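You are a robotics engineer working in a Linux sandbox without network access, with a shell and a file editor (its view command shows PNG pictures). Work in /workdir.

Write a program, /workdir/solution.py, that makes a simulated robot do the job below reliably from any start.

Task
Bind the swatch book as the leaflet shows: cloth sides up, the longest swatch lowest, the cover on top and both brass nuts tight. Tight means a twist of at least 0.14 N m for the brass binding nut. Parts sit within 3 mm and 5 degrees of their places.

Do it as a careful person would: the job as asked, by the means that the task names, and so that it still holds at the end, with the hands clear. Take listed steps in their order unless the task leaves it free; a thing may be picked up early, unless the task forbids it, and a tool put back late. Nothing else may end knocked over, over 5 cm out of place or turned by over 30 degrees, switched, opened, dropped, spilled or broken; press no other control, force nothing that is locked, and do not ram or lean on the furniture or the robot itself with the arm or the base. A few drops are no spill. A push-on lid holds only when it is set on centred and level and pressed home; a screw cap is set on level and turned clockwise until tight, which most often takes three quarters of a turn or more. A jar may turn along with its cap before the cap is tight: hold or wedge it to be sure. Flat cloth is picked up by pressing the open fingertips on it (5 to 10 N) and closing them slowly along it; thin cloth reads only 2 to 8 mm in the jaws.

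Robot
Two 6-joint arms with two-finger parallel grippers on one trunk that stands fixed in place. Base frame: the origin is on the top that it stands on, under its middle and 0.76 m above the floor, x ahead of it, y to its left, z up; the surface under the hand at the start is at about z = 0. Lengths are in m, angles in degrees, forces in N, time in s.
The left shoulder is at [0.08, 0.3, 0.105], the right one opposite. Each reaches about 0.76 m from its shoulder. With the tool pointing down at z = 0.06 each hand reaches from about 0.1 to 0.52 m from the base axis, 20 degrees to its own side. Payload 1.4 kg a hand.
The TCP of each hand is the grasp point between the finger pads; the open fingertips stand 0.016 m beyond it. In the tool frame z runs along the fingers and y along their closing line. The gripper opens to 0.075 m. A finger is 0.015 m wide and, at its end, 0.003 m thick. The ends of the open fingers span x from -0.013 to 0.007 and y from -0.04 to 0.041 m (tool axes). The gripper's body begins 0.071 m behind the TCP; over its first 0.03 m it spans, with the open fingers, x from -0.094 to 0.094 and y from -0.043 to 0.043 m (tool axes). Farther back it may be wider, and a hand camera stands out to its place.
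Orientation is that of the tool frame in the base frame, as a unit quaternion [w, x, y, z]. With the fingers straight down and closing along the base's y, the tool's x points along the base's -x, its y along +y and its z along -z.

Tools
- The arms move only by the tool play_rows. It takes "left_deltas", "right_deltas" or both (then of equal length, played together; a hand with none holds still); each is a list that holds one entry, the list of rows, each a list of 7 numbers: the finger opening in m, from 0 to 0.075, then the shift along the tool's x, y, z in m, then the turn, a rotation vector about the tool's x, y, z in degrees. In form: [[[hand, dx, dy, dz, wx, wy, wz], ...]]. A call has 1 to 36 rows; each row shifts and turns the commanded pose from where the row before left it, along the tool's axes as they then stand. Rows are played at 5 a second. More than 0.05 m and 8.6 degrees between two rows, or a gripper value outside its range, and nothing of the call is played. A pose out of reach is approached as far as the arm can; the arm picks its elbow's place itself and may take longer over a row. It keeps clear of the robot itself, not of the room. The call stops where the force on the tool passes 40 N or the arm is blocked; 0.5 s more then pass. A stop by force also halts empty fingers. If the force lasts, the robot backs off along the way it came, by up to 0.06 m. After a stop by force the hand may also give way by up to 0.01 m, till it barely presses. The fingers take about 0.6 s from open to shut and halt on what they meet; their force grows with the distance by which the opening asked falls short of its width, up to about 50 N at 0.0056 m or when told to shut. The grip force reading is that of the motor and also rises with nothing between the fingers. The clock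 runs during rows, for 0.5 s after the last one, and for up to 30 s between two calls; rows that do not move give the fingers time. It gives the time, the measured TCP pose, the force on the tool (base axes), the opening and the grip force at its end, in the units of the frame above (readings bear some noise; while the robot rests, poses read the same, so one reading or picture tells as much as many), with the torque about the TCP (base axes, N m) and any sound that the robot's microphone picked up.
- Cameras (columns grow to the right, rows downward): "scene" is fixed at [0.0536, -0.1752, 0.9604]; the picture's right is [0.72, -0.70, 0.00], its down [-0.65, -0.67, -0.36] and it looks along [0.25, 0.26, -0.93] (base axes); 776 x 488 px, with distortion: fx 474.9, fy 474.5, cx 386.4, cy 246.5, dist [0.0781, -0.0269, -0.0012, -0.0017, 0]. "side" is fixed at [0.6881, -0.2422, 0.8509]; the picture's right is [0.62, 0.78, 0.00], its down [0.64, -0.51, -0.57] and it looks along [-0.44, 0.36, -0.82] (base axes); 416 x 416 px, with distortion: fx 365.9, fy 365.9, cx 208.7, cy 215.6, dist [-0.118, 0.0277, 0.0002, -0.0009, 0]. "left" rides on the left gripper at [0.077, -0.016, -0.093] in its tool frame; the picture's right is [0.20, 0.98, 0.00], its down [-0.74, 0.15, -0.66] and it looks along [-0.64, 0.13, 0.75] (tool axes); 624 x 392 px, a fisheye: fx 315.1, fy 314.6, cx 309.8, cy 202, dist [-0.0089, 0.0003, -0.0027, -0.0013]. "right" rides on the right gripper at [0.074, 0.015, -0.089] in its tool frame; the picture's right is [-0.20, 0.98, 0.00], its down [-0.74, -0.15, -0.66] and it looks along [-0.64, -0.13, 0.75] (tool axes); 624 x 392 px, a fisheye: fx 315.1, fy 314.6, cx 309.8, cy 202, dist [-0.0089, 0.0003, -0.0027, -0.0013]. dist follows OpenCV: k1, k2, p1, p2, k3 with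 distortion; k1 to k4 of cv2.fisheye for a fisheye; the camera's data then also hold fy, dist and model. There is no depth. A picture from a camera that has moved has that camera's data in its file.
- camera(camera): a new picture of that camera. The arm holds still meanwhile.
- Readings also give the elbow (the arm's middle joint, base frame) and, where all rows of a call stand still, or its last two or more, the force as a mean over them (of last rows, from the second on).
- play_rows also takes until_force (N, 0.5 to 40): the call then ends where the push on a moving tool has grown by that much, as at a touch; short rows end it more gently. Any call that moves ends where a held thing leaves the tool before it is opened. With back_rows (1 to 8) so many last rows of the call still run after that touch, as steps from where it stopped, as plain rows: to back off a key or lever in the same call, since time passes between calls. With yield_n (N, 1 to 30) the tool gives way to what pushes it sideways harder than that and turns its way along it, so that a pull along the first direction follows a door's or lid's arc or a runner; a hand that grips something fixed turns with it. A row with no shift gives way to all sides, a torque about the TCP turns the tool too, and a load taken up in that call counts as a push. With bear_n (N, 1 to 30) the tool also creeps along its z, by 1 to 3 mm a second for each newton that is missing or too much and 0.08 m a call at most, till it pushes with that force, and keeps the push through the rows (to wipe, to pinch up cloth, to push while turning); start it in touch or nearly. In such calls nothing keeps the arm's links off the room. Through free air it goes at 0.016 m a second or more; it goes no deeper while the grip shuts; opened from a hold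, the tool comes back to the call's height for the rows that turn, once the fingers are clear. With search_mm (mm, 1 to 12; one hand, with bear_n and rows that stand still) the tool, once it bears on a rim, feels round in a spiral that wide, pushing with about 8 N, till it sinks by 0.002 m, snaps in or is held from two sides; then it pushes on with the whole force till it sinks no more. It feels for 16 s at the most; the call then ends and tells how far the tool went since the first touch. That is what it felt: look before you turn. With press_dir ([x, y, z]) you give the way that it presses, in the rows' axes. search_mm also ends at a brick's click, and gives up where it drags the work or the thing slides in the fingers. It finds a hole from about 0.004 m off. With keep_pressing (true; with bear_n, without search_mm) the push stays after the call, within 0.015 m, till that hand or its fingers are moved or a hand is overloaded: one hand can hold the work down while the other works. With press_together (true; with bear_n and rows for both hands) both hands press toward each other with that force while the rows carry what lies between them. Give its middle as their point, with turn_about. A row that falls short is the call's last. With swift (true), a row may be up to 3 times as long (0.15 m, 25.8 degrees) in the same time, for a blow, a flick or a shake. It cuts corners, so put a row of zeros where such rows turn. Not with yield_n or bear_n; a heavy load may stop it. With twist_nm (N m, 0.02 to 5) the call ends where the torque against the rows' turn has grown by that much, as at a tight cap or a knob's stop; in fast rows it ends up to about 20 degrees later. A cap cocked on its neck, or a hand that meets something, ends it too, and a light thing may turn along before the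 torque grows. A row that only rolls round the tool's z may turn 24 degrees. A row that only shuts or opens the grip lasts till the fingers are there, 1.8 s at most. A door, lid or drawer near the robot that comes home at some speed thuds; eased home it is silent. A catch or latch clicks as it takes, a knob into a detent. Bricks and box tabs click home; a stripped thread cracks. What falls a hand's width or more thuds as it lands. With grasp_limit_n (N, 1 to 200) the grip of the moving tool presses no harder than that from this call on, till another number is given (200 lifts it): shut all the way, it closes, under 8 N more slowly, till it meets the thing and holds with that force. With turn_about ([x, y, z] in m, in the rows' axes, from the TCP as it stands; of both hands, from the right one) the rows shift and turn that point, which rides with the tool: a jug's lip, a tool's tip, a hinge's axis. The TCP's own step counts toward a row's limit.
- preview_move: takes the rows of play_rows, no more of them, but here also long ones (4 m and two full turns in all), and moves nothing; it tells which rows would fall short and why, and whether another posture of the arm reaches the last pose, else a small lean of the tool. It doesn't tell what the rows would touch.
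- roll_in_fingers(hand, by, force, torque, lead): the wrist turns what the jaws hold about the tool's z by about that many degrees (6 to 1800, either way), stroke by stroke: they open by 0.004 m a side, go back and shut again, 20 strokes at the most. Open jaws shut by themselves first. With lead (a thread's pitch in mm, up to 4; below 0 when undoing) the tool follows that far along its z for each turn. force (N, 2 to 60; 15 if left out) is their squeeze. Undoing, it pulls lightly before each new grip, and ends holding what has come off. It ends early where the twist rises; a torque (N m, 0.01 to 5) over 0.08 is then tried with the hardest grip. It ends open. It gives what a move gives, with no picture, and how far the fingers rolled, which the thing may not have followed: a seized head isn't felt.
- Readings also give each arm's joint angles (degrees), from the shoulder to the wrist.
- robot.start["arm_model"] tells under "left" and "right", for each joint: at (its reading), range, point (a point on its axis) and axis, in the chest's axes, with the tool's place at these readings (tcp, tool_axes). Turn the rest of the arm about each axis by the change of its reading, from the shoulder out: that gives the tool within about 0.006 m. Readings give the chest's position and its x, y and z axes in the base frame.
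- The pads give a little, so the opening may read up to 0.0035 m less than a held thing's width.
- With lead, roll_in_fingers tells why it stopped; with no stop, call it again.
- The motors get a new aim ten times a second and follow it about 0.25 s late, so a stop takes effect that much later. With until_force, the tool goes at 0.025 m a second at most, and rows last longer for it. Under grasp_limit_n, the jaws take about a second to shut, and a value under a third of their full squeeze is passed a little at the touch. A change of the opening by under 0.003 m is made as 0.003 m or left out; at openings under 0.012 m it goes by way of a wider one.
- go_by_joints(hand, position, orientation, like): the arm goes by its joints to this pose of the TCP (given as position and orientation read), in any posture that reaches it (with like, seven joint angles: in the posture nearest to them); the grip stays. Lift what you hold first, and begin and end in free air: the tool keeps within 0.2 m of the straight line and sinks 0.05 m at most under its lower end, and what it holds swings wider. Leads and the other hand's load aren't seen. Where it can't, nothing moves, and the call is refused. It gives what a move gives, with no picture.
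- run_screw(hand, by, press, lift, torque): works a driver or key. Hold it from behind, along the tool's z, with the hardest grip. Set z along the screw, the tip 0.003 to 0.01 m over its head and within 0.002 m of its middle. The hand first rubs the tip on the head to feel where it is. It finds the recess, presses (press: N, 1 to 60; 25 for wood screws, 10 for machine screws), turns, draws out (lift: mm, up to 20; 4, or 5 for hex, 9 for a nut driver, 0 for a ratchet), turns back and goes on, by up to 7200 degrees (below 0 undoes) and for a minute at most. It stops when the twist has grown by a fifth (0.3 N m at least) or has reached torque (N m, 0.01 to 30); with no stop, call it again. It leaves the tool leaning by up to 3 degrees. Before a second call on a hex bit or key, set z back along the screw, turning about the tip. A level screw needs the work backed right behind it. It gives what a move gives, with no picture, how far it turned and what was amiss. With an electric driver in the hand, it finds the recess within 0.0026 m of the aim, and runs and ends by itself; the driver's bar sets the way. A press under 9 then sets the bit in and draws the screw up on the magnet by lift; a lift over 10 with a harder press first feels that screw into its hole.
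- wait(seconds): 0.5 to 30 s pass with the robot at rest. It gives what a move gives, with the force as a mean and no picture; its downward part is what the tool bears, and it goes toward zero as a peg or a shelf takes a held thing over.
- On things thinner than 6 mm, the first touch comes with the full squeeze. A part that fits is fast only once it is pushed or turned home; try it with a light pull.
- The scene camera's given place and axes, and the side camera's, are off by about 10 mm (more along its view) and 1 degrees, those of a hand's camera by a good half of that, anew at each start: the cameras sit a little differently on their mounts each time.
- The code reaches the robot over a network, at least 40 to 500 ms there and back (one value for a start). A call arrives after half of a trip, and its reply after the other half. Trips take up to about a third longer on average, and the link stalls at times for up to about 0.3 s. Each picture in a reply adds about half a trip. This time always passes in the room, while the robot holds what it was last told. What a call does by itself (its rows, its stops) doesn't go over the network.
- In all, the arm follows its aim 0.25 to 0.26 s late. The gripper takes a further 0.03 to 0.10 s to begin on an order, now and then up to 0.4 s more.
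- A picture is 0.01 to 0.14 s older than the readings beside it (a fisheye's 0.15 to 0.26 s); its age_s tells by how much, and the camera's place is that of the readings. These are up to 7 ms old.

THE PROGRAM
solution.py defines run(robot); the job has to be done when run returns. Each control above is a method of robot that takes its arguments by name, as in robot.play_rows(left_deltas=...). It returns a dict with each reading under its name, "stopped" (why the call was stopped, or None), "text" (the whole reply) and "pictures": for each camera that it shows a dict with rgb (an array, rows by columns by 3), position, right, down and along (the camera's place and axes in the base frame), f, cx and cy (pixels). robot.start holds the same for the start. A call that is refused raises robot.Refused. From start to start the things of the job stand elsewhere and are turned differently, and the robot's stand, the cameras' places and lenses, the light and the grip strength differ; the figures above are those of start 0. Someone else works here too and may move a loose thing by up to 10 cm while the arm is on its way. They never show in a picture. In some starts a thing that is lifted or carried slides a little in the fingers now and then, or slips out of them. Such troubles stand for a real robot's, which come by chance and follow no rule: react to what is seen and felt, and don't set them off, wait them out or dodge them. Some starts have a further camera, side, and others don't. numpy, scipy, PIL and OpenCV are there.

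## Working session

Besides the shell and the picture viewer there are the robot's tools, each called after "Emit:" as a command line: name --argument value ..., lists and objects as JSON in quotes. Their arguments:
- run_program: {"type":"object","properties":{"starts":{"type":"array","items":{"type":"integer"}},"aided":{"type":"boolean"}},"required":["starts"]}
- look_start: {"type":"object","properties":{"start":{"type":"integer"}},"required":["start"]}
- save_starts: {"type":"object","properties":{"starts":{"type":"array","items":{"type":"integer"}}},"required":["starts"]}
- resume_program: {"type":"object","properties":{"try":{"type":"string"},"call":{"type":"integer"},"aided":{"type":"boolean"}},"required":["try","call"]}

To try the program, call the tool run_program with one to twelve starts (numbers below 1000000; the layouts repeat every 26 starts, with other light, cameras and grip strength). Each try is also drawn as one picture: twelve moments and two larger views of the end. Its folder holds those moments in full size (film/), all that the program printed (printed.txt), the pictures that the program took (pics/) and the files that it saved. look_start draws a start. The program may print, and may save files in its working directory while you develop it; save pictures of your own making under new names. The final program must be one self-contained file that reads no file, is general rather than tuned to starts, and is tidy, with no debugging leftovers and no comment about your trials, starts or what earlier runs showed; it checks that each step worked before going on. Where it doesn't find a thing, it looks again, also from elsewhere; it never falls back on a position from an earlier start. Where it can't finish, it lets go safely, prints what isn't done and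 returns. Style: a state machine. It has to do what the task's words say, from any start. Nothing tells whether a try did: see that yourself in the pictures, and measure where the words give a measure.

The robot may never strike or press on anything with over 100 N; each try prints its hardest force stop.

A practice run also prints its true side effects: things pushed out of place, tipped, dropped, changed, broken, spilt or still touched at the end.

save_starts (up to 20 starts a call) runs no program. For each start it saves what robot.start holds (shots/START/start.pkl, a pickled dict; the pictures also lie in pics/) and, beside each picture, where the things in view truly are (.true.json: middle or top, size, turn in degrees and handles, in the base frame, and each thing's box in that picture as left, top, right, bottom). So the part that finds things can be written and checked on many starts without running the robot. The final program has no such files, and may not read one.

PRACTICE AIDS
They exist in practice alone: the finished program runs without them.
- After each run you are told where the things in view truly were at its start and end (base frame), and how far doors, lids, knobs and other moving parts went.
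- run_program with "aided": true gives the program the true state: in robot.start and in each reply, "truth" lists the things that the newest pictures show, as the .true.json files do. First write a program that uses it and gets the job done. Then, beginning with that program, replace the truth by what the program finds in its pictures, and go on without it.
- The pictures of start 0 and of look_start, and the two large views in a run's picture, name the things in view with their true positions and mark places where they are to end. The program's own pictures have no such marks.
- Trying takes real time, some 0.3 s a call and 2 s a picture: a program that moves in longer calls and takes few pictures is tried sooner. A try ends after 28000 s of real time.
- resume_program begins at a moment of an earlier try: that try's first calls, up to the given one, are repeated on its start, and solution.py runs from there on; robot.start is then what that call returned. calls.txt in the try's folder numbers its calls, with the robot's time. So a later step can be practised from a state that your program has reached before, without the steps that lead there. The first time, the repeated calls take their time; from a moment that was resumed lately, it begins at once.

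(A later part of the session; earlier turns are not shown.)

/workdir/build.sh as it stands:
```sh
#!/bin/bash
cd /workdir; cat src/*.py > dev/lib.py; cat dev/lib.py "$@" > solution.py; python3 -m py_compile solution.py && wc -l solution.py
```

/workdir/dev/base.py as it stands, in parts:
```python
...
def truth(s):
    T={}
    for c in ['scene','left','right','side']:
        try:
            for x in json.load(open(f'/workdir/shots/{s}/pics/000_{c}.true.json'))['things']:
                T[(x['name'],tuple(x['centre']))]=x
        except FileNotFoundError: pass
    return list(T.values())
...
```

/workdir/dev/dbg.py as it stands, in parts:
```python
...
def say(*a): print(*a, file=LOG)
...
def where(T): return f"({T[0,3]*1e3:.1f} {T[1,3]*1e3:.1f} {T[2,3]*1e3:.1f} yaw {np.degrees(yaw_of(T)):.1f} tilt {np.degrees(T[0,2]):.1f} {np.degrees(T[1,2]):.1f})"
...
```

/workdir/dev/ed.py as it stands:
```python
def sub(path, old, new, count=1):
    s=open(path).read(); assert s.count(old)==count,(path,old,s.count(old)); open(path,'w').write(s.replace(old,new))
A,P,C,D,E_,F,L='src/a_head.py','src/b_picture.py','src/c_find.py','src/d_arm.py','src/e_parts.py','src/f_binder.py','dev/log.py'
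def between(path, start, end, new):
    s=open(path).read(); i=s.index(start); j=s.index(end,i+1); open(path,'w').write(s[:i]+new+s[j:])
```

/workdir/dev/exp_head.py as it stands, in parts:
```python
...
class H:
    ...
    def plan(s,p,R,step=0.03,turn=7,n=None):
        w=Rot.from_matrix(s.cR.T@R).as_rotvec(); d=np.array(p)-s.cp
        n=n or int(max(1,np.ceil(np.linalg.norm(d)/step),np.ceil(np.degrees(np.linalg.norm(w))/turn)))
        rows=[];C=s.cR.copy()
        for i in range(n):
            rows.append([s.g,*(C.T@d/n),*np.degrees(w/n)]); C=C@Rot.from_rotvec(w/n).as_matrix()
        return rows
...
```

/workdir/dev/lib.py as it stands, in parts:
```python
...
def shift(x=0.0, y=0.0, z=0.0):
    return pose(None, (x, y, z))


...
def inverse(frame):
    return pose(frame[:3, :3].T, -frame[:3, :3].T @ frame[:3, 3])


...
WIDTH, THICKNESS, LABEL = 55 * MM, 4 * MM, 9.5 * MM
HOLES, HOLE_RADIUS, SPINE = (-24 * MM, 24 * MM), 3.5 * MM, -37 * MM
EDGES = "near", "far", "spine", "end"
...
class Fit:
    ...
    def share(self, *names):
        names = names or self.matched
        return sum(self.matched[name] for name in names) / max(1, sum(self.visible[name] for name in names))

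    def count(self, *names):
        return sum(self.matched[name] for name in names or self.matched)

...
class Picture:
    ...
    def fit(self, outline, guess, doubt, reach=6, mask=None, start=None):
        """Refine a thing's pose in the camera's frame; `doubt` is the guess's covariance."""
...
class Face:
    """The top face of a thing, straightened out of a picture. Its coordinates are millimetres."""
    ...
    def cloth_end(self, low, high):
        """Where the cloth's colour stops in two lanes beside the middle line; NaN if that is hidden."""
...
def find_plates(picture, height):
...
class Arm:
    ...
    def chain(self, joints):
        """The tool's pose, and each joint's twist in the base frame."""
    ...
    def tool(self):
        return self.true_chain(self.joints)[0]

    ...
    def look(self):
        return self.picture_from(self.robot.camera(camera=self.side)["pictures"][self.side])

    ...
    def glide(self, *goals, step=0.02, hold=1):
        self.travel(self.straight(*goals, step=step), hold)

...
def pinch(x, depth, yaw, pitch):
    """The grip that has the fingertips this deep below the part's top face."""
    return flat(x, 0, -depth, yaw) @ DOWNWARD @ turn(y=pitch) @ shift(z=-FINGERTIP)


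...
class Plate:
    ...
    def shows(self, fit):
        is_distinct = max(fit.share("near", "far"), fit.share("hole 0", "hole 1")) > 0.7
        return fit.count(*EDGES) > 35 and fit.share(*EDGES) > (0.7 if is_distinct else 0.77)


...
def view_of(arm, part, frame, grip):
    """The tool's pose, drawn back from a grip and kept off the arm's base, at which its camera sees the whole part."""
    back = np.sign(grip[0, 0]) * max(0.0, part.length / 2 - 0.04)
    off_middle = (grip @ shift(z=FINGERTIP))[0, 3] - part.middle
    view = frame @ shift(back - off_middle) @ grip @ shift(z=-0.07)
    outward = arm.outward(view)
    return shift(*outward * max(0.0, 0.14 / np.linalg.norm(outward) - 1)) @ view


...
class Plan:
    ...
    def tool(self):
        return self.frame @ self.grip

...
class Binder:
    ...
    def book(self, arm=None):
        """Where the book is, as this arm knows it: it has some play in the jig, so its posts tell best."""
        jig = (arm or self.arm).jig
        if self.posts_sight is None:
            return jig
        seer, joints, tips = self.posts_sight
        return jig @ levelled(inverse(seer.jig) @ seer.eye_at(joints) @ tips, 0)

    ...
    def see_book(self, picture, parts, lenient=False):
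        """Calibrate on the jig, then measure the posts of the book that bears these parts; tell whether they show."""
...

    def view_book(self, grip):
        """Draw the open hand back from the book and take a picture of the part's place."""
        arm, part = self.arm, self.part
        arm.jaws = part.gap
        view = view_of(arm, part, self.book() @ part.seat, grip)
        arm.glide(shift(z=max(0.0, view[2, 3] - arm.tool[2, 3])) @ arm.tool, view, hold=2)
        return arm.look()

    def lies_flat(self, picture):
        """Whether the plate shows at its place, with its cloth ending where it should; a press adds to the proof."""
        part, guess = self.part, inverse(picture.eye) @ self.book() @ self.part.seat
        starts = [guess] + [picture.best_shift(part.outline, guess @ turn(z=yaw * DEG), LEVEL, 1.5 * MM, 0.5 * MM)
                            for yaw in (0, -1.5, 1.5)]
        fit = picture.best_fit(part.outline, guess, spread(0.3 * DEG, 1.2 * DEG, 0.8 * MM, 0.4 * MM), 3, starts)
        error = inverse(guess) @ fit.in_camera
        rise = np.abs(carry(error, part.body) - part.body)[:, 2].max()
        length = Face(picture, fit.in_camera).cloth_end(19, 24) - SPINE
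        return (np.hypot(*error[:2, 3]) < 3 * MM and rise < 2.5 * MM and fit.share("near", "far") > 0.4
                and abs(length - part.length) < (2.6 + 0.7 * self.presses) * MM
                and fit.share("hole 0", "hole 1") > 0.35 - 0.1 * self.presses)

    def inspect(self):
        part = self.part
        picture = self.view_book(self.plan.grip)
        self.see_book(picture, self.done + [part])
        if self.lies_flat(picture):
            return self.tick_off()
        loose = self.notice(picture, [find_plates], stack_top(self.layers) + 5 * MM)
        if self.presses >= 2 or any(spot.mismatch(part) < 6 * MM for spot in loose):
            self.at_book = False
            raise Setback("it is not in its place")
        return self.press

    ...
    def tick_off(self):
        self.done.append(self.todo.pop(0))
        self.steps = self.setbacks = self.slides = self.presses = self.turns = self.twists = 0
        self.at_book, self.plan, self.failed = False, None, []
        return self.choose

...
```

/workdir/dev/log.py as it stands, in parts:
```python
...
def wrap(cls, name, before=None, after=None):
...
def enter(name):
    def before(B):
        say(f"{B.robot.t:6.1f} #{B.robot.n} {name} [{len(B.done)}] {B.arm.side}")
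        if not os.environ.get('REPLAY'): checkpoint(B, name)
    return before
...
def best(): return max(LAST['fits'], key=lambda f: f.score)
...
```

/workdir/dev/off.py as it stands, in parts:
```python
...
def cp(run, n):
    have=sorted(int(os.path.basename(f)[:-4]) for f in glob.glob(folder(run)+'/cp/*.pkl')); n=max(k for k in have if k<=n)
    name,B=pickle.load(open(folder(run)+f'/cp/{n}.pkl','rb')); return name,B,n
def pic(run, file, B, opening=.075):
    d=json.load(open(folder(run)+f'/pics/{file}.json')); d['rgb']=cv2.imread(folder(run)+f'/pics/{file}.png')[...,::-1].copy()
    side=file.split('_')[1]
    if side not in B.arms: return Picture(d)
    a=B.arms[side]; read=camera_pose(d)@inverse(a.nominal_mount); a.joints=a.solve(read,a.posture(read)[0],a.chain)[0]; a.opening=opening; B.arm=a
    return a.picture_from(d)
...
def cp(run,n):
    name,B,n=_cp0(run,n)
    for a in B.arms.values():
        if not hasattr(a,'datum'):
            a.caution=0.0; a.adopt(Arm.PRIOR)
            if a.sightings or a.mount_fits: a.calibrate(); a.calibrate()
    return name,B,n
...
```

View /workdir/v/a.png

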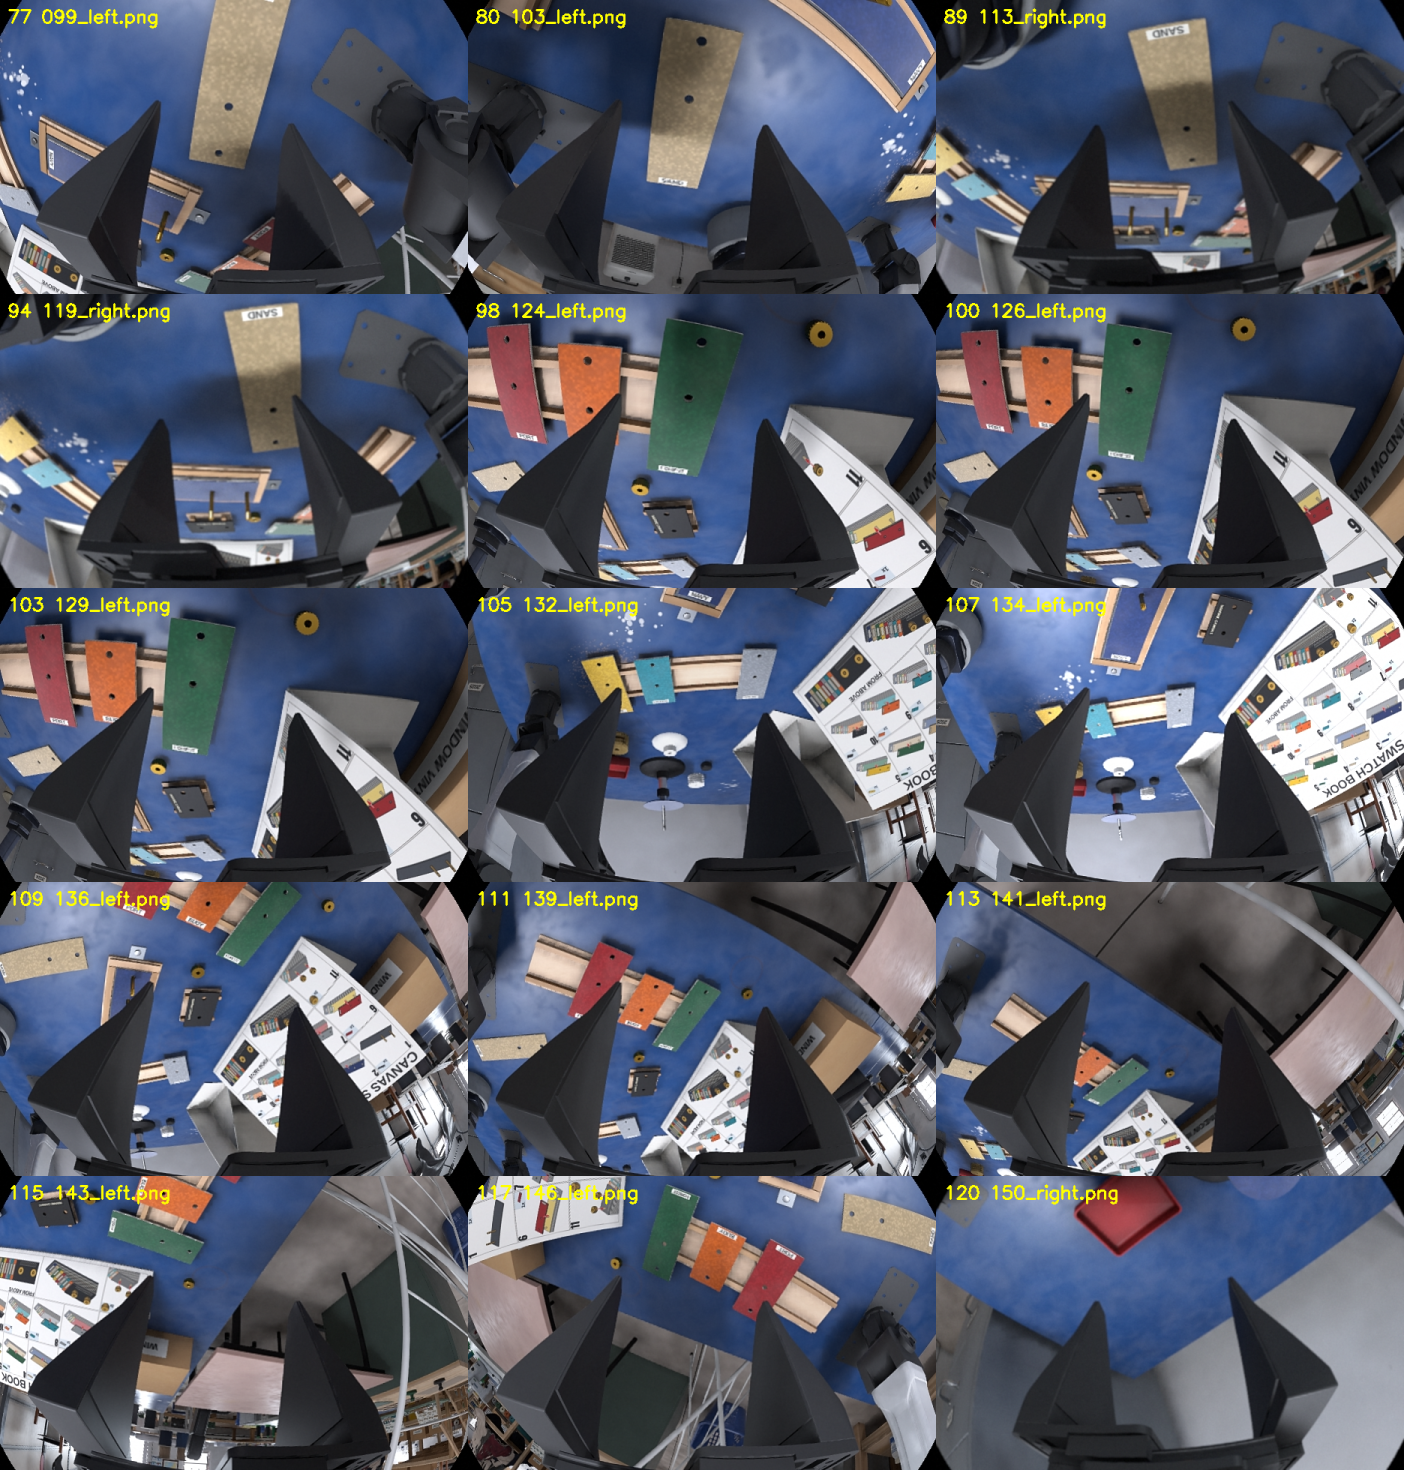

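```bash
cd /workdir; cat > /tmp/e1.py <<'E'
exec(open('/workdir/dev/ed.py').read())
sub(E_,"back = np.sign(grip[0, 0]) * max(","back = round(grip[0, 0]) * max(")
sub(E_,"""        return fit.count(*EDGES) > 35 and fit.share(*EDGES) > (0.7 if is_distinct else 0.77)""",
"""        return fit.count(*EDGES) > 35 and max(fit.share(*EDGES), fit.share()) > (0.7 if is_distinct else 0.77)""")
s=open(F).read()
a=s.index("    def view_book(self, grip):"); b=s.index("    def lies_flat(self, picture):")
s=s[:a]+'''    def pictures_of_book(self):
        """Draw the open hand back, and take pictures of the plate's place: along the book, then across it."""
        arm, part = self.arm, self.part
        crosswise = [pinch(part.middle, 0, *np.radians(angles)) for angles in product((-90, 90), (0, -15, 15))]
        along, *across = (view_of(arm, part, self.book() @ part.seat, grip) for grip in [self.plan.grip] + crosswise)
        arm.jaws = part.gap
        for view in chain([along], islice(filter(arm.reaches, across), 1)):
            arm.glide(shift(z=max(0.0, view[2, 3] - arm.tool[2, 3])) @ arm.tool, view, hold=2)
            yield arm.look()

'''+s[b:]
open(F,'w').write(s)
sub(F,"""        picture = self.view_book(self.plan.grip)
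        self.see_book(picture, self.done + [part])
        if self.lies_flat(picture):
            return self.tick_off()
""","""        for picture in self.pictures_of_book():
            self.see_book(picture, self.done + [part])
            if self.lies_flat(picture):
                return self.tick_off()
""")
E
python3 /tmp/e1.py; grep -n "view_book" -r src dev/*.py | head; awk 'length>120' src/*.py
cat > /tmp/t2.py <<'E'
exec(open('/workdir/dev/off.py').read())
ims=[]
for f in ('103_left','113_right','119_right','136_left','146_left'):
    name,B,n=cp('032_start193',391); B.robot=type('R',(),dict(truth=[],t=0,n=0))()
    p=pic('031_start191',f,B); print(f)
    for s in find_plates(p,.012):
        face=Face(p,inverse(p.eye)@s.frame)
        print('   ',round(s.length*1e3,1),where(s.frame),round(s.distance,3),round((face.cloth_end(19,24)-SPINE)*1e3,1),round((face.cloth_end(0,13)-SPINE+LABEL)*1e3,1))
E
python3 /tmp/t2.py | cut -c1-160
```

```text
dev/lib.py:1615:    def view_book(self, grip):
dev/lib.py:1638:        picture = self.view_book(self.plan.grip)
103_left
    163.0 (172.0 173.8 7.3 yaw -167.3 tilt 3.5 -1.1) 0.199 163.5 163.0
    nan (176.5 -171.2 16.6 yaw -69.2 tilt 3.3 -0.5) 0.444 nan nan
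113_right
    110.5 (160.1 144.0 10.8 yaw -162.6 tilt -0.1 1.9) 0.228 110.5 120.0
    nan (283.5 110.7 20.9 yaw -87.5 tilt -1.9 1.6) 0.337 nan nan
119_right
    105.5 (161.6 141.8 10.3 yaw -162.8 tilt 0.1 1.8) 0.236 105.5 113.0
    nan (283.1 107.9 21.3 yaw -87.4 tilt -2.1 1.6) 0.332 nan nan
    139.5 (193.8 -200.9 32.2 yaw -63.9 tilt -0.5 1.6) 0.405 139.5 nan
    109.5 (279.2 -181.6 30.3 yaw -64.1 tilt -2.6 1.0) 0.43 109.5 120.0
136_left
    nan (133.6 171.4 6.0 yaw -167.1 tilt 2.4 -0.1) 0.406 nan nan
    116.5 (377.1 -86.6 9.9 yaw -69.1 tilt -0.2 0.1) 0.586 116.5 126.0
    85.5 (380.1 107.4 10.8 yaw -83.1 tilt 2.8 2.1) 0.431 85.5 95.0
    154.5 (420.6 322.8 2.8 yaw -101.6 tilt 2.5 -1.1) 0.369 154.5 155.0
146_left
    97.5 (348.2 288.6 13.7 yaw -102.6 tilt 1.4 -0.3) 0.361 97.5 98.0
    nan (149.8 146.4 13.8 yaw -167.8 tilt 2.5 1.1) 0.383 nan nan
    131.0 (268.6 323.0 18.8 yaw -102.6 tilt 2.0 0.9) 0.36 131.5 131.0
    152.0 (435.8 295.7 12.5 yaw -102.1 tilt 1.9 0.6) 0.376 153.5 152.0
```

```bash
cd /workdir; cat > /tmp/tail_across.py <<'E'

def both(B):
    good = False
    for k, picture in enumerate(B.pictures_of_book()):
        B.see_book(picture, B.done + [B.part])
        r = B.lies_flat(picture); good |= r
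        say('    VIEW', k, B.arm.side, r, round((Face(picture, best().in_camera).cloth_end(19, 24) - SPINE - B.part.length) * 1e3, 1))
        if isinstance(B.todo[1], Plate):
            first = B.todo.pop(0); B.presses = 2
            say('    NEG', k, B.lies_flat(picture), round((Face(picture, best().in_camera).cloth_end(19, 24) - SPINE - B.part.length) * 1e3, 1)); B.todo.insert(0, first); B.presses = 0
    if good and len(B.done) == 8:
        B.todo = B.todo[:1]
    return B.tick_off() if good else _inspect(B)
_inspect = Binder.inspect
both.__name__ = 'inspect'
Binder.inspect = both
wrap(Binder, 'inspect', enter('inspect'))
E
./build.sh dev/dbg.py dev/log.py /tmp/tail_across.py; cat dev/mock.py | head -70 | cut -c1-180
```

```text
1909 solution.py
"""control-flow smoke test: ideal arm, vision that agrees with every guess"""
import sys, random; sys.path.insert(0,'/workdir/dev')
exec(open('/workdir/dev/off.py').read())
from base import load, truth
s=int(sys.argv[1]); fail=float(sys.argv[2]) if len(sys.argv)>2 else 0; random.seed(int(sys.argv[3]) if len(sys.argv)>3 else 0)
CL={}
class Mock:
    class Refused(Exception): pass
    def __init__(m): m.start=load(s); m.r={k:v for k,v in m.start.items() if k!='pictures'}; m.r.update(stopped=None,text=''); m.calls=0
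    def play_rows(m,**k):
        side='left' if 'left_deltas' in k else 'right'; rows=k[side+'_deltas'][0]; a=m.B.arms[side]; T=a.command; q=a.joints
        assert 1<=len(rows)<=36
        for r in rows:
            lim=3 if k.get('swift') else 1
            assert np.linalg.norm(r[1:4])<=.05*lim and np.linalg.norm(r[4:])<=8.6*lim and 0<=r[0]<=.075,(r,k.keys())
            T=T@twist(np.r_[np.radians(r[4:]),r[1:4]]); q=a.solve(T,q,a.chain)[0]
            if m.B.held is not None and m.B.part.length and r[0]==0:
                X=carry(a.true_chain(q)[0]@m.B.held,m.B.part.body)
                for key,c in (('own',a.points[0]),('trunk',np.zeros(3)),('other',m.B.other(a).points[0])): CL[key]=min(CL.get(key,(9,0)),(round(np.hypot(*(X-c)[:,:2].T).min(),3),m.
        x,y,z,w=Rotation.from_matrix(T[:3,:3]).as_quat(); j=np.zeros(7); j[a.JOINTS]=np.degrees(q)
        m.r={**m.r,side+'_position':T[:3,3],side+'_orientation':[w,x,y,z],side+'_joint angles':j,side+'_opening':rows[-1][0] or m.B.part.width,'t':m.r['t']+.2*len(rows)+.8,
             "stopped":"torque" if 'twist_nm' in k and m.B.turns>5.3 else 'force' if random.random()<fail else None}
        return m.r
    def camera(m,camera): return {**m.r,'pictures':{camera:m.start['pictures'][camera]}}
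    def preview_move(m,**k): return {**m.r,"text":"ok"}
def fit(p,outline,guess,doubt,reach=6,mask=None,start=None):
    runs=outline(inverse(guess)[:3,3]); ok=random.random()>fail*8
    f=Fit(guess,np.eye(6),{k:len(v)*ok for k,v in runs.items()},{k:len(v) for k,v in runs.items()},1.); LAST.setdefault('fits',[]).append(f); return f
Picture.fit=fit; Picture.best_shift=lambda p,o,g,*a:g
T=truth(s); SP=[]
for x in T:
    if 'canvas swatch' in x['name'] or 'book cover' in x['name']: SP.append((x['size'][0],flat(*x['centre'][:2],.017,x['yaw']*DEG)@shift(-x['size'][0]/2-SPINE)))
    if 'binding nut' in x['name']: SP.append((0.,flat(*x['centre'][:2],.014,0)))
def finder(nut):
    def f(p,h):
        for l,fr in SP:
            if (l==0)==nut: yield Spot(l,fr,.2)
    return f
find_plates,find_nuts=finder(False),finder(True); Plate.find,Nut.find=staticmethod(find_plates),staticmethod(find_nuts)
JIG=flat(.28,.06+JIG_MIDDLE,0,-90*DEG)
find_jig=lambda p: Fit(inverse(p.eye)@JIG,np.eye(6),{},{},1.)
_g=Binder.grasp
def grasp(B):
    SP[:]=[x for x in SP if apart(x[1],B.plan.frame)>.01]; return _g(B)
Binder.grasp=grasp
_l=Binder.lower_and_let_go
def low(B,place,floor):
    if floor<.005: SP.append((B.part.length,place))
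    return _l(B,place,floor)
Binder.lower_and_let_go=low
Face.cloth_end=lambda f,*a: m.B.part.length+SPINE
m=Mock(); B=m.B=Binder(Proxy(m)); B.run(); print('END',B.robot.t,B.robot.n,len(B.todo),{k:(float(v[0]),round(v[1]*1e3)) for k,v in CL.items()})
```

```bash
cd /workdir; python3 - <<'E'
import sys; sys.path.insert(0,'dev')
from base import truth
for s in range(26):
    try: print(s,[round(x['centre'][1],2) for x in truth(s) if 'jig' in x['name'] or 'book back' in x['name']],end='; ')
    except Exception as e: print(s,'?',end='; ')
E
```

```text
0 []; 1 []; 2 []; 3 []; 4 []; 5 []; 6 []; 7 []; 8 []; 9 []; 10 []; 11 []; 12 []; 13 []; 14 []; 15 []; 16 []; 17 []; 18 []; 19 []; 20 []; 21 []; 22 []; 23 []; 24 []; 25 [0.01]; 
```

Emit:
run_program --starts '[193,181,178,184,175,191]' --aided true

```text
start 193: the program ran to its end; ended at 1648 s after 664 calls; force stops 0; side effects: none; picture: runs/033_start193/film.png
truly, at the start (base frame, m): blue canvas swatch middle [0.388, -0.115, 0.015], turned -87.0 degrees; beige canvas swatch middle [0.201, 0.34, 0.015], turned -86.0 degrees; green canvas swatch middle [0.455, 0.359, 0.015], turned -86.0 degrees; yellow canvas swatch middle [0.218, -0.124, 0.015], turned -87.0 degrees; red canvas swatch middle [0.286, 0.346, 0.015], turned -86.0 degrees; grey canvas swatch middle [0.473, -0.11, 0.015], turned -87.0 degrees; teal canvas swatch middle [0.303, -0.119, 0.015], turned -87.0 degrees; orange canvas swatch middle [0.37, 0.353, 0.015], turned -86.0 degrees; swatch book cover middle [0.385, 0.109, 0.015], turned -102.0 degrees; brass binding nut middle [0.325, -0.014, 0.007], turned 49.0 degrees; brass binding nut middle [0.37, 0.196, 0.007], turned 87.0 degrees; rain hood middle [0.36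, -0.35, 0.016], turned 0.0 degrees; swatch rest middle [0.327, 0.35, 0.007], turned -86.0 degrees; knurled hood nut middle [0.5, -0.44, 0.012], turned 0.0 degrees; cracked louver middle [0.23, -0.36, 0.017], turned 0.0 degrees; cover pole middle [0.38, -0.5, 0.099], turned 0.0 degrees
truly, at the end (base frame, m): blue canvas swatch middle [0.277, 0.114, 0.013], turned -92.0 degrees; beige canvas swatch middle [0.346, 0.127, 0.007], turned -92.0 degrees; green canvas swatch middle [0.455, 0.359, 0.015], turned -86.0 degrees; yellow canvas swatch middle [0.218, -0.124, 0.015], turned -87.0 degrees; red canvas swatch middle [0.286, 0.346, 0.015], turned -86.0 degrees; grey canvas swatch middle [0.473, -0.11, 0.015], turned -87.0 degrees; teal canvas swatch middle [0.303, -0.119, 0.015], turned -87.0 degrees; orange canvas swatch middle [0.37, 0.353, 0.015], turned -86.0 degrees; swatch book cover middle [0.396, 0.111, 0.015], turned -99.0 degrees; brass binding nut middle [0.325, -0.014, 0.007], turned 49.0 degrees; brass binding nut middle [0.392, 0.195, 0.007], turned 78.0 degrees; scrap tray middle [0.215, -0.51, 0.014], turned 0.0 degrees; cracked louver middle [0.23, -0.36, 0.017], turned 0.0 degrees; cover pole middle [0.38, -0.5, 0.099], turned 0.0 degrees; swatch rest middle [0.327, 0.35, 0.007], turned -86.0 degrees; rain hood middle [0.36, -0.35, 0.016], turned 0.0 degrees
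Setback with the swatch of 164 mm: the left arm was stopped: stopped in row 5 (left hand): the held thing left the tool; the commanded pose is now the measured one
Setback with the swatch of 164 mm: it is not in its place
Setback with the swatch of 164 mm: the fingers did not close on it
Setback with the swatch of 164 mm: it is not where it was seen
Setback with the swatch of 164 mm: it is not to be seen
Setback with the swatch of 164 mm: it is not to be seen
Setback with the swatch of 164 mm: it is not where it was seen
Setback with the swatch of 164 mm: it is not where it was seen
Setback with the swatch of 164 mm: it is not where it was seen
Not done: the swatch of 164 mm, the swatch of 153 mm, the swatch of 142 mm, the swatch of 131 mm, the swatch of 120 mm, the swatch of 109 mm, the swatch of 98 mm, the cover, the first nut, the second nut

start 181: the program ran to its end; ended at 706 s after 360 calls; force stops 0; side effects: none; picture: runs/033_start181/film.png
truly, at the start (base frame, m): blue canvas swatch middle [0.36, -0.219, 0.015], turned -91.0 degrees; beige canvas swatch middle [0.209, 0.238, 0.015], turned -70.0 degrees; green canvas swatch middle [0.448, 0.326, 0.015], turned -70.0 degrees; yellow canvas swatch middle [0.19, -0.218, 0.015], turned -91.0 degrees; red canvas swatch middle [0.288, 0.268, 0.015], turned -70.0 degrees; grey canvas swatch middle [0.445, -0.22, 0.015], turned -91.0 degrees; teal canvas swatch middle [0.275, -0.218, 0.015], turned -91.0 degrees; orange canvas swatch middle [0.368, 0.297, 0.015], turned -70.0 degrees; swatch book cover middle [0.393, -0.035, 0.015], turned -94.0 degrees; brass binding nut middle [0.391, 0.158, 0.007], turned 124.0 degrees; brass binding nut middle [0.36, 0.087, 0.007], turned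 88.0 degrees; swatch rest middle [0.328, 0.282, 0.007], turned -70.0 degrees; swatch rest middle [0.317, -0.219, 0.007], turned -91.0 degrees; swatch rest middle [0.393, -0.035, 0.007], turned -94.0 degrees; rain hood middle [0.36, -0.45, 0.016], turned 0.0 degrees; swatch book back middle [0.28, 0.01, 0.031], turned -90.0 degrees
truly, at the end (base frame, m): blue canvas swatch middle [0.281, 0.013, 0.013], turned -91.0 degrees; beige canvas swatch middle [0.28, 0.018, 0.017], turned -90.0 degrees; green canvas swatch middle [0.28, 0.023, 0.021], turned -90.0 degrees; yellow canvas swatch middle [0.281, 0.029, 0.025], turned -90.0 degrees; red canvas swatch middle [0.281, 0.035, 0.029], turned -90.0 degrees; grey canvas swatch middle [0.28, 0.04, 0.033], turned -90.0 degrees; teal canvas swatch middle [0.281, 0.046, 0.037], turned -90.0 degrees; orange canvas swatch middle [0.281, 0.051, 0.041], turned -90.0 degrees; swatch book cover middle [0.281, 0.056, 0.045], turned -90.0 degrees; brass binding nut middle [0.391, 0.158, 0.007], turned 124.0 degrees; brass binding nut middle [0.36, 0.087, 0.007], turned 88.0 degrees; cracked louver middle [0.23, -0.46, 0.017], turned 0.0 degrees; scrap tray middle [0.215, -0.61, 0.014], turned 0.0 degrees; rain hood middle [0.36, -0.45, 0.016], turned 0.0 degrees; cover pole middle [0.38, -0.6, 0.099], turned 0.0 degrees; swatch rest middle [0.328, 0.282, 0.007], turned -70.0 degrees
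Setback with the swatch of 142 mm: it has slid too far in the fingers
The book is bound.

start 178: the program ran to its end; ended at 690 s after 311 calls; force stops 0; side effects: none; picture: runs/033_start178/film.png
truly, at the start (base frame, m): blue canvas swatch middle [0.371, -0.209, 0.015], turned -83.0 degrees; beige canvas swatch middle [0.237, 0.333, 0.015], turned -98.0 degrees; green canvas swatch middle [0.49, 0.299, 0.015], turned -98.0 degrees; yellow canvas swatch middle [0.202, -0.23, 0.015], turned -83.0 degrees; red canvas swatch middle [0.322, 0.322, 0.015], turned -98.0 degrees; grey canvas swatch middle [0.455, -0.199, 0.015], turned -83.0 degrees; teal canvas swatch middle [0.287, -0.22, 0.015], turned -83.0 degrees; orange canvas swatch middle [0.406, 0.311, 0.015], turned -98.0 degrees; swatch book cover middle [0.433, 0.012, 0.015], turned -109.0 degrees; brass binding nut middle [0.131, -0.037, 0.007], turned -41.0 degrees; brass binding nut middle [0.401, 0.142, 0.007], turned 25.0 degrees; swatch rest middle [0.363, 0.316, 0.007], turned -98.0 degrees; rain hood middle [0.36, -0.4, 0.016], turned 0.0 degrees; swatch rest middle [0.328, -0.215, 0.007], turned -83.0 degrees; cracked louver middle [0.23, -0.41, 0.017], turned 0.0 degrees; knurled hood nut middle [0.5, -0.49, 0.012], turned 0.0 degrees
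truly, at the end (base frame, m): blue canvas swatch middle [0.279, 0.064, 0.013], turned -91.0 degrees; beige canvas swatch middle [0.28, 0.068, 0.017], turned -91.0 degrees; green canvas swatch middle [0.279, 0.074, 0.021], turned -91.0 degrees; yellow canvas swatch middle [0.279, 0.081, 0.025], turned -91.0 degrees; red canvas swatch middle [0.28, 0.085, 0.029], turned -90.0 degrees; grey canvas swatch middle [0.28, 0.091, 0.033], turned -90.0 degrees; teal canvas swatch middle [0.281, 0.097, 0.037], turned -90.0 degrees; orange canvas swatch middle [0.281, 0.103, 0.041], turned -90.0 degrees; swatch book cover middle [0.28, 0.108, 0.045], turned -90.0 degrees; brass binding nut middle [0.131, -0.037, 0.007], turned -41.0 degrees; brass binding nut middle [0.401, 0.142, 0.007], turned 25.0 degrees; cracked louver middle [0.23, -0.41, 0.017], turned 0.0 degrees; scrap tray middle [0.215, -0.56, 0.014], turned 0.0 degrees; cover pole middle [0.38, -0.55, 0.099], turned 0.0 degrees; rain hood middle [0.36, -0.4, 0.016], turned 0.0 degrees; swatch rest middle [0.363, 0.316, 0.007], turned -98.0 degrees
Setback with the swatch of 120 mm: the left arm was stopped: stopped in row 8 (left hand): the held thing left the tool; the commanded pose is now the measured one
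The book is bound.

start 184: the program ran to its end; ended at 499 s after 275 calls; force stops 0; side effects: none; picture: runs/033_start184/film.png
truly, at the start (base frame, m): blue canvas swatch middle [0.314, -0.108, 0.015], turned -87.0 degrees; beige canvas swatch middle [0.172, 0.369, 0.015], turned -89.0 degrees; green canvas swatch middle [0.427, 0.373, 0.015], turned -89.0 degrees; yellow canvas swatch middle [0.144, -0.115, 0.015], turned -87.0 degrees; red canvas swatch middle [0.257, 0.37, 0.015], turned -89.0 degrees; grey canvas swatch middle [0.399, -0.104, 0.015], turned -87.0 degrees; teal canvas swatch middle [0.229, -0.112, 0.015], turned -87.0 degrees; orange canvas swatch middle [0.342, 0.371, 0.015], turned -89.0 degrees; swatch book cover middle [0.436, 0.123, 0.015], turned -106.0 degrees; brass binding nut middle [0.441, -0.012, 0.007], turned 2.0 degrees; brass binding nut middle [0.415, 0.205, 0.007], turned -3.0 degrees; rain hood middle [0.36, -0.3, 0.016], turned 0.0 degrees; swatch rest middle [0.299, 0.371, 0.007], turned -89.0 degrees; cover pole middle [0.38, -0.45, 0.099], turned 0.0 degrees; knurled hood nut middle [0.5, -0.39, 0.012], turned 0.0 degrees; cracked louver middle [0.23, -0.31, 0.017], turned 0.0 degrees
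truly, at the end (base frame, m): blue canvas swatch middle [0.281, 0.163, 0.013], turned -90.0 degrees; beige canvas swatch middle [0.28, 0.17, 0.017], turned -91.0 degrees; green canvas swatch middle [0.28, 0.174, 0.021], turned -90.0 degrees; yellow canvas swatch middle [0.28, 0.18, 0.025], turned -90.0 degrees; red canvas swatch middle [0.28, 0.185, 0.029], turned -90.0 degrees; grey canvas swatch middle [0.28, 0.191, 0.033], turned -90.0 degrees; teal canvas swatch middle [0.28, 0.196, 0.037], turned -90.0 degrees; orange canvas swatch middle [0.28, 0.202, 0.041], turned -90.0 degrees; swatch book cover middle [0.28, 0.208, 0.045], turned -89.0 degrees; brass binding nut middle [0.441, -0.012, 0.007], turned 2.0 degrees; brass binding nut middle [0.415, 0.205, 0.007], turned -3.0 degrees; scrap tray middle [0.215, -0.46, 0.014], turned 0.0 degrees; cracked louver middle [0.23, -0.31, 0.017], turned 0.0 degrees; swatch rest middle [0.299, 0.371, 0.007], turned -89.0 degrees; cover pole middle [0.38, -0.45, 0.099], turned 0.0 degrees; rain hood middle [0.36, -0.3, 0.016], turned 0.0 degrees
The book is bound.

start 175: the program ran to its end; ended at 519 s after 277 calls; force stops 0; side effects: none; picture: runs/033_start175/film.png
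truly, at the start (base frame, m): blue canvas swatch middle [0.295, -0.103, 0.015], turned -78.0 degrees; beige canvas swatch middle [0.218, 0.37, 0.015], turned -68.0 degrees; green canvas swatch middle [0.454, 0.466, 0.015], turned -68.0 degrees; yellow canvas swatch middle [0.129, -0.137, 0.015], turned -78.0 degrees; red canvas swatch middle [0.297, 0.402, 0.015], turned -68.0 degrees; grey canvas swatch middle [0.379, -0.086, 0.015], turned -78.0 degrees; teal canvas swatch middle [0.212, -0.12, 0.015], turned -78.0 degrees; orange canvas swatch middle [0.375, 0.434, 0.015], turned -68.0 degrees; swatch book cover middle [0.389, 0.176, 0.015], turned -99.0 degrees; brass binding nut middle [0.486, 0.16, 0.007], turned -177.0 degrees; brass binding nut middle [0.337, 0.015, 0.007], turned -176.0 degrees; rain hood middle [0.36, -0.3, 0.016], turned 0.0 degrees; swatch rest middle [0.389, 0.176, 0.007], turned -99.0 degrees; cover pole middle [0.38, -0.45, 0.099], turned 0.0 degrees; swatch rest middle [0.335, 0.418, 0.007], turned -68.0 degrees; knurled hood nut middle [0.5, -0.39, 0.012], turned 0.0 degrees
truly, at the end (base frame, m): blue canvas swatch middle [0.28, 0.162, 0.013], turned -89.0 degrees; beige canvas swatch middle [0.279, 0.167, 0.017], turned -90.0 degrees; green canvas swatch middle [0.279, 0.172, 0.021], turned -90.0 degrees; yellow canvas swatch middle [0.278, 0.178, 0.025], turned -90.0 degrees; red canvas swatch middle [0.278, 0.184, 0.029], turned -90.0 degrees; grey canvas swatch middle [0.279, 0.189, 0.033], turned -89.0 degrees; teal canvas swatch middle [0.279, 0.195, 0.037], turned -90.0 degrees; orange canvas swatch middle [0.279, 0.2, 0.041], turned -90.0 degrees; swatch book cover middle [0.279, 0.206, 0.045], turned -90.0 degrees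; brass binding nut middle [0.486, 0.16, 0.007], turned -177.0 degrees; brass binding nut middle [0.337, 0.015, 0.007], turned -176.0 degrees; scrap tray middle [0.215, -0.46, 0.014], turned 0.0 degrees; cracked louver middle [0.23, -0.31, 0.017], turned 0.0 degrees; swatch rest middle [0.335, 0.418, 0.007], turned -68.0 degrees; cover pole middle [0.38, -0.45, 0.099], turned 0.0 degrees; rain hood middle [0.36, -0.3, 0.016], turned 0.0 degrees
The book is bound.

start 191: the program ran to its end; ended at 1141 s after 585 calls; force stops 0; side effects: none; picture: runs/033_start191/film.png
truly, at the start (base frame, m): blue canvas swatch middle [0.351, -0.155, 0.015], turned -67.0 degrees; beige canvas swatch middle [0.184, 0.321, 0.015], turned -100.0 degrees; green canvas swatch middle [0.436, 0.278, 0.015], turned -100.0 degrees; yellow canvas swatch middle [0.195, -0.222, 0.015], turned -67.0 degrees; red canvas swatch middle [0.268, 0.307, 0.015], turned -100.0 degrees; grey canvas swatch middle [0.429, -0.121, 0.015], turned -67.0 degrees; teal canvas swatch middle [0.273, -0.189, 0.015], turned -67.0 degrees; orange canvas swatch middle [0.352, 0.292, 0.015], turned -100.0 degrees; swatch book cover middle [0.416, 0.088, 0.015], turned -80.0 degrees; brass binding nut middle [0.538, 0.357, 0.007], turned -94.0 degrees; brass binding nut middle [0.382, 0.165, 0.007], turned 130.0 degrees; swatch rest middle [0.309, 0.3, 0.007], turned -100.0 degrees; rain hood middle [0.36, -0.4, 0.016], turned 0.0 degrees; swatch rest middle [0.311, -0.172, 0.007], turned -67.0 degrees; cracked louver middle [0.23, -0.41, 0.017], turned 0.0 degrees; swatch rest middle [0.416, 0.088, 0.007], turned -80.0 degrees
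truly, at the end (base frame, m): blue canvas swatch middle [0.279, 0.064, 0.013], turned -90.0 degrees; beige canvas swatch middle [0.278, 0.07, 0.017], turned -90.0 degrees; green canvas swatch middle [0.279, 0.075, 0.021], turned -90.0 degrees; yellow canvas swatch middle [0.279, 0.081, 0.025], turned -90.0 degrees; red canvas swatch middle [0.278, 0.086, 0.029], turned -91.0 degrees; grey canvas swatch middle [0.278, 0.092, 0.033], turned -90.0 degrees; teal canvas swatch middle [0.28, 0.097, 0.037], turned -90.0 degrees; orange canvas swatch middle [0.279, 0.102, 0.041], turned -90.0 degrees; swatch book cover middle [0.28, 0.107, 0.045], turned -89.0 degrees; brass binding nut middle [0.538, 0.357, 0.007], turned -94.0 degrees; brass binding nut middle [0.382, 0.165, 0.007], turned 130.0 degrees; cracked louver middle [0.23, -0.41, 0.017], turned 0.0 degrees; scrap tray middle [0.215, -0.56, 0.014], turned 0.0 degrees; rain hood middle [0.36, -0.4, 0.016], turned 0.0 degrees; cover pole middle [0.38, -0.55, 0.099], turned 0.0 degrees; swatch rest middle [0.309, 0.3, 0.007], turned -100.0 degrees
Setback with the swatch of 164 mm: it is not where it was seen
Setback with the swatch of 164 mm: it is not where it was seen
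Setback with the swatch of 164 mm: it is not where it was seen
Setback with the swatch of 164 mm: it is not where it was seen
Setback with the swatch of 131 mm: the left arm was stopped: stopped in row 11 (left hand): the held thing left the tool; the commanded pose is now the measured one
Setback with the swatch of 131 mm: it is not where it was seen
Setback with the swatch of 131 mm: the fingers did not close on it
Setback with the swatch of 131 mm: it is not where it was seen
The book is bound.
```

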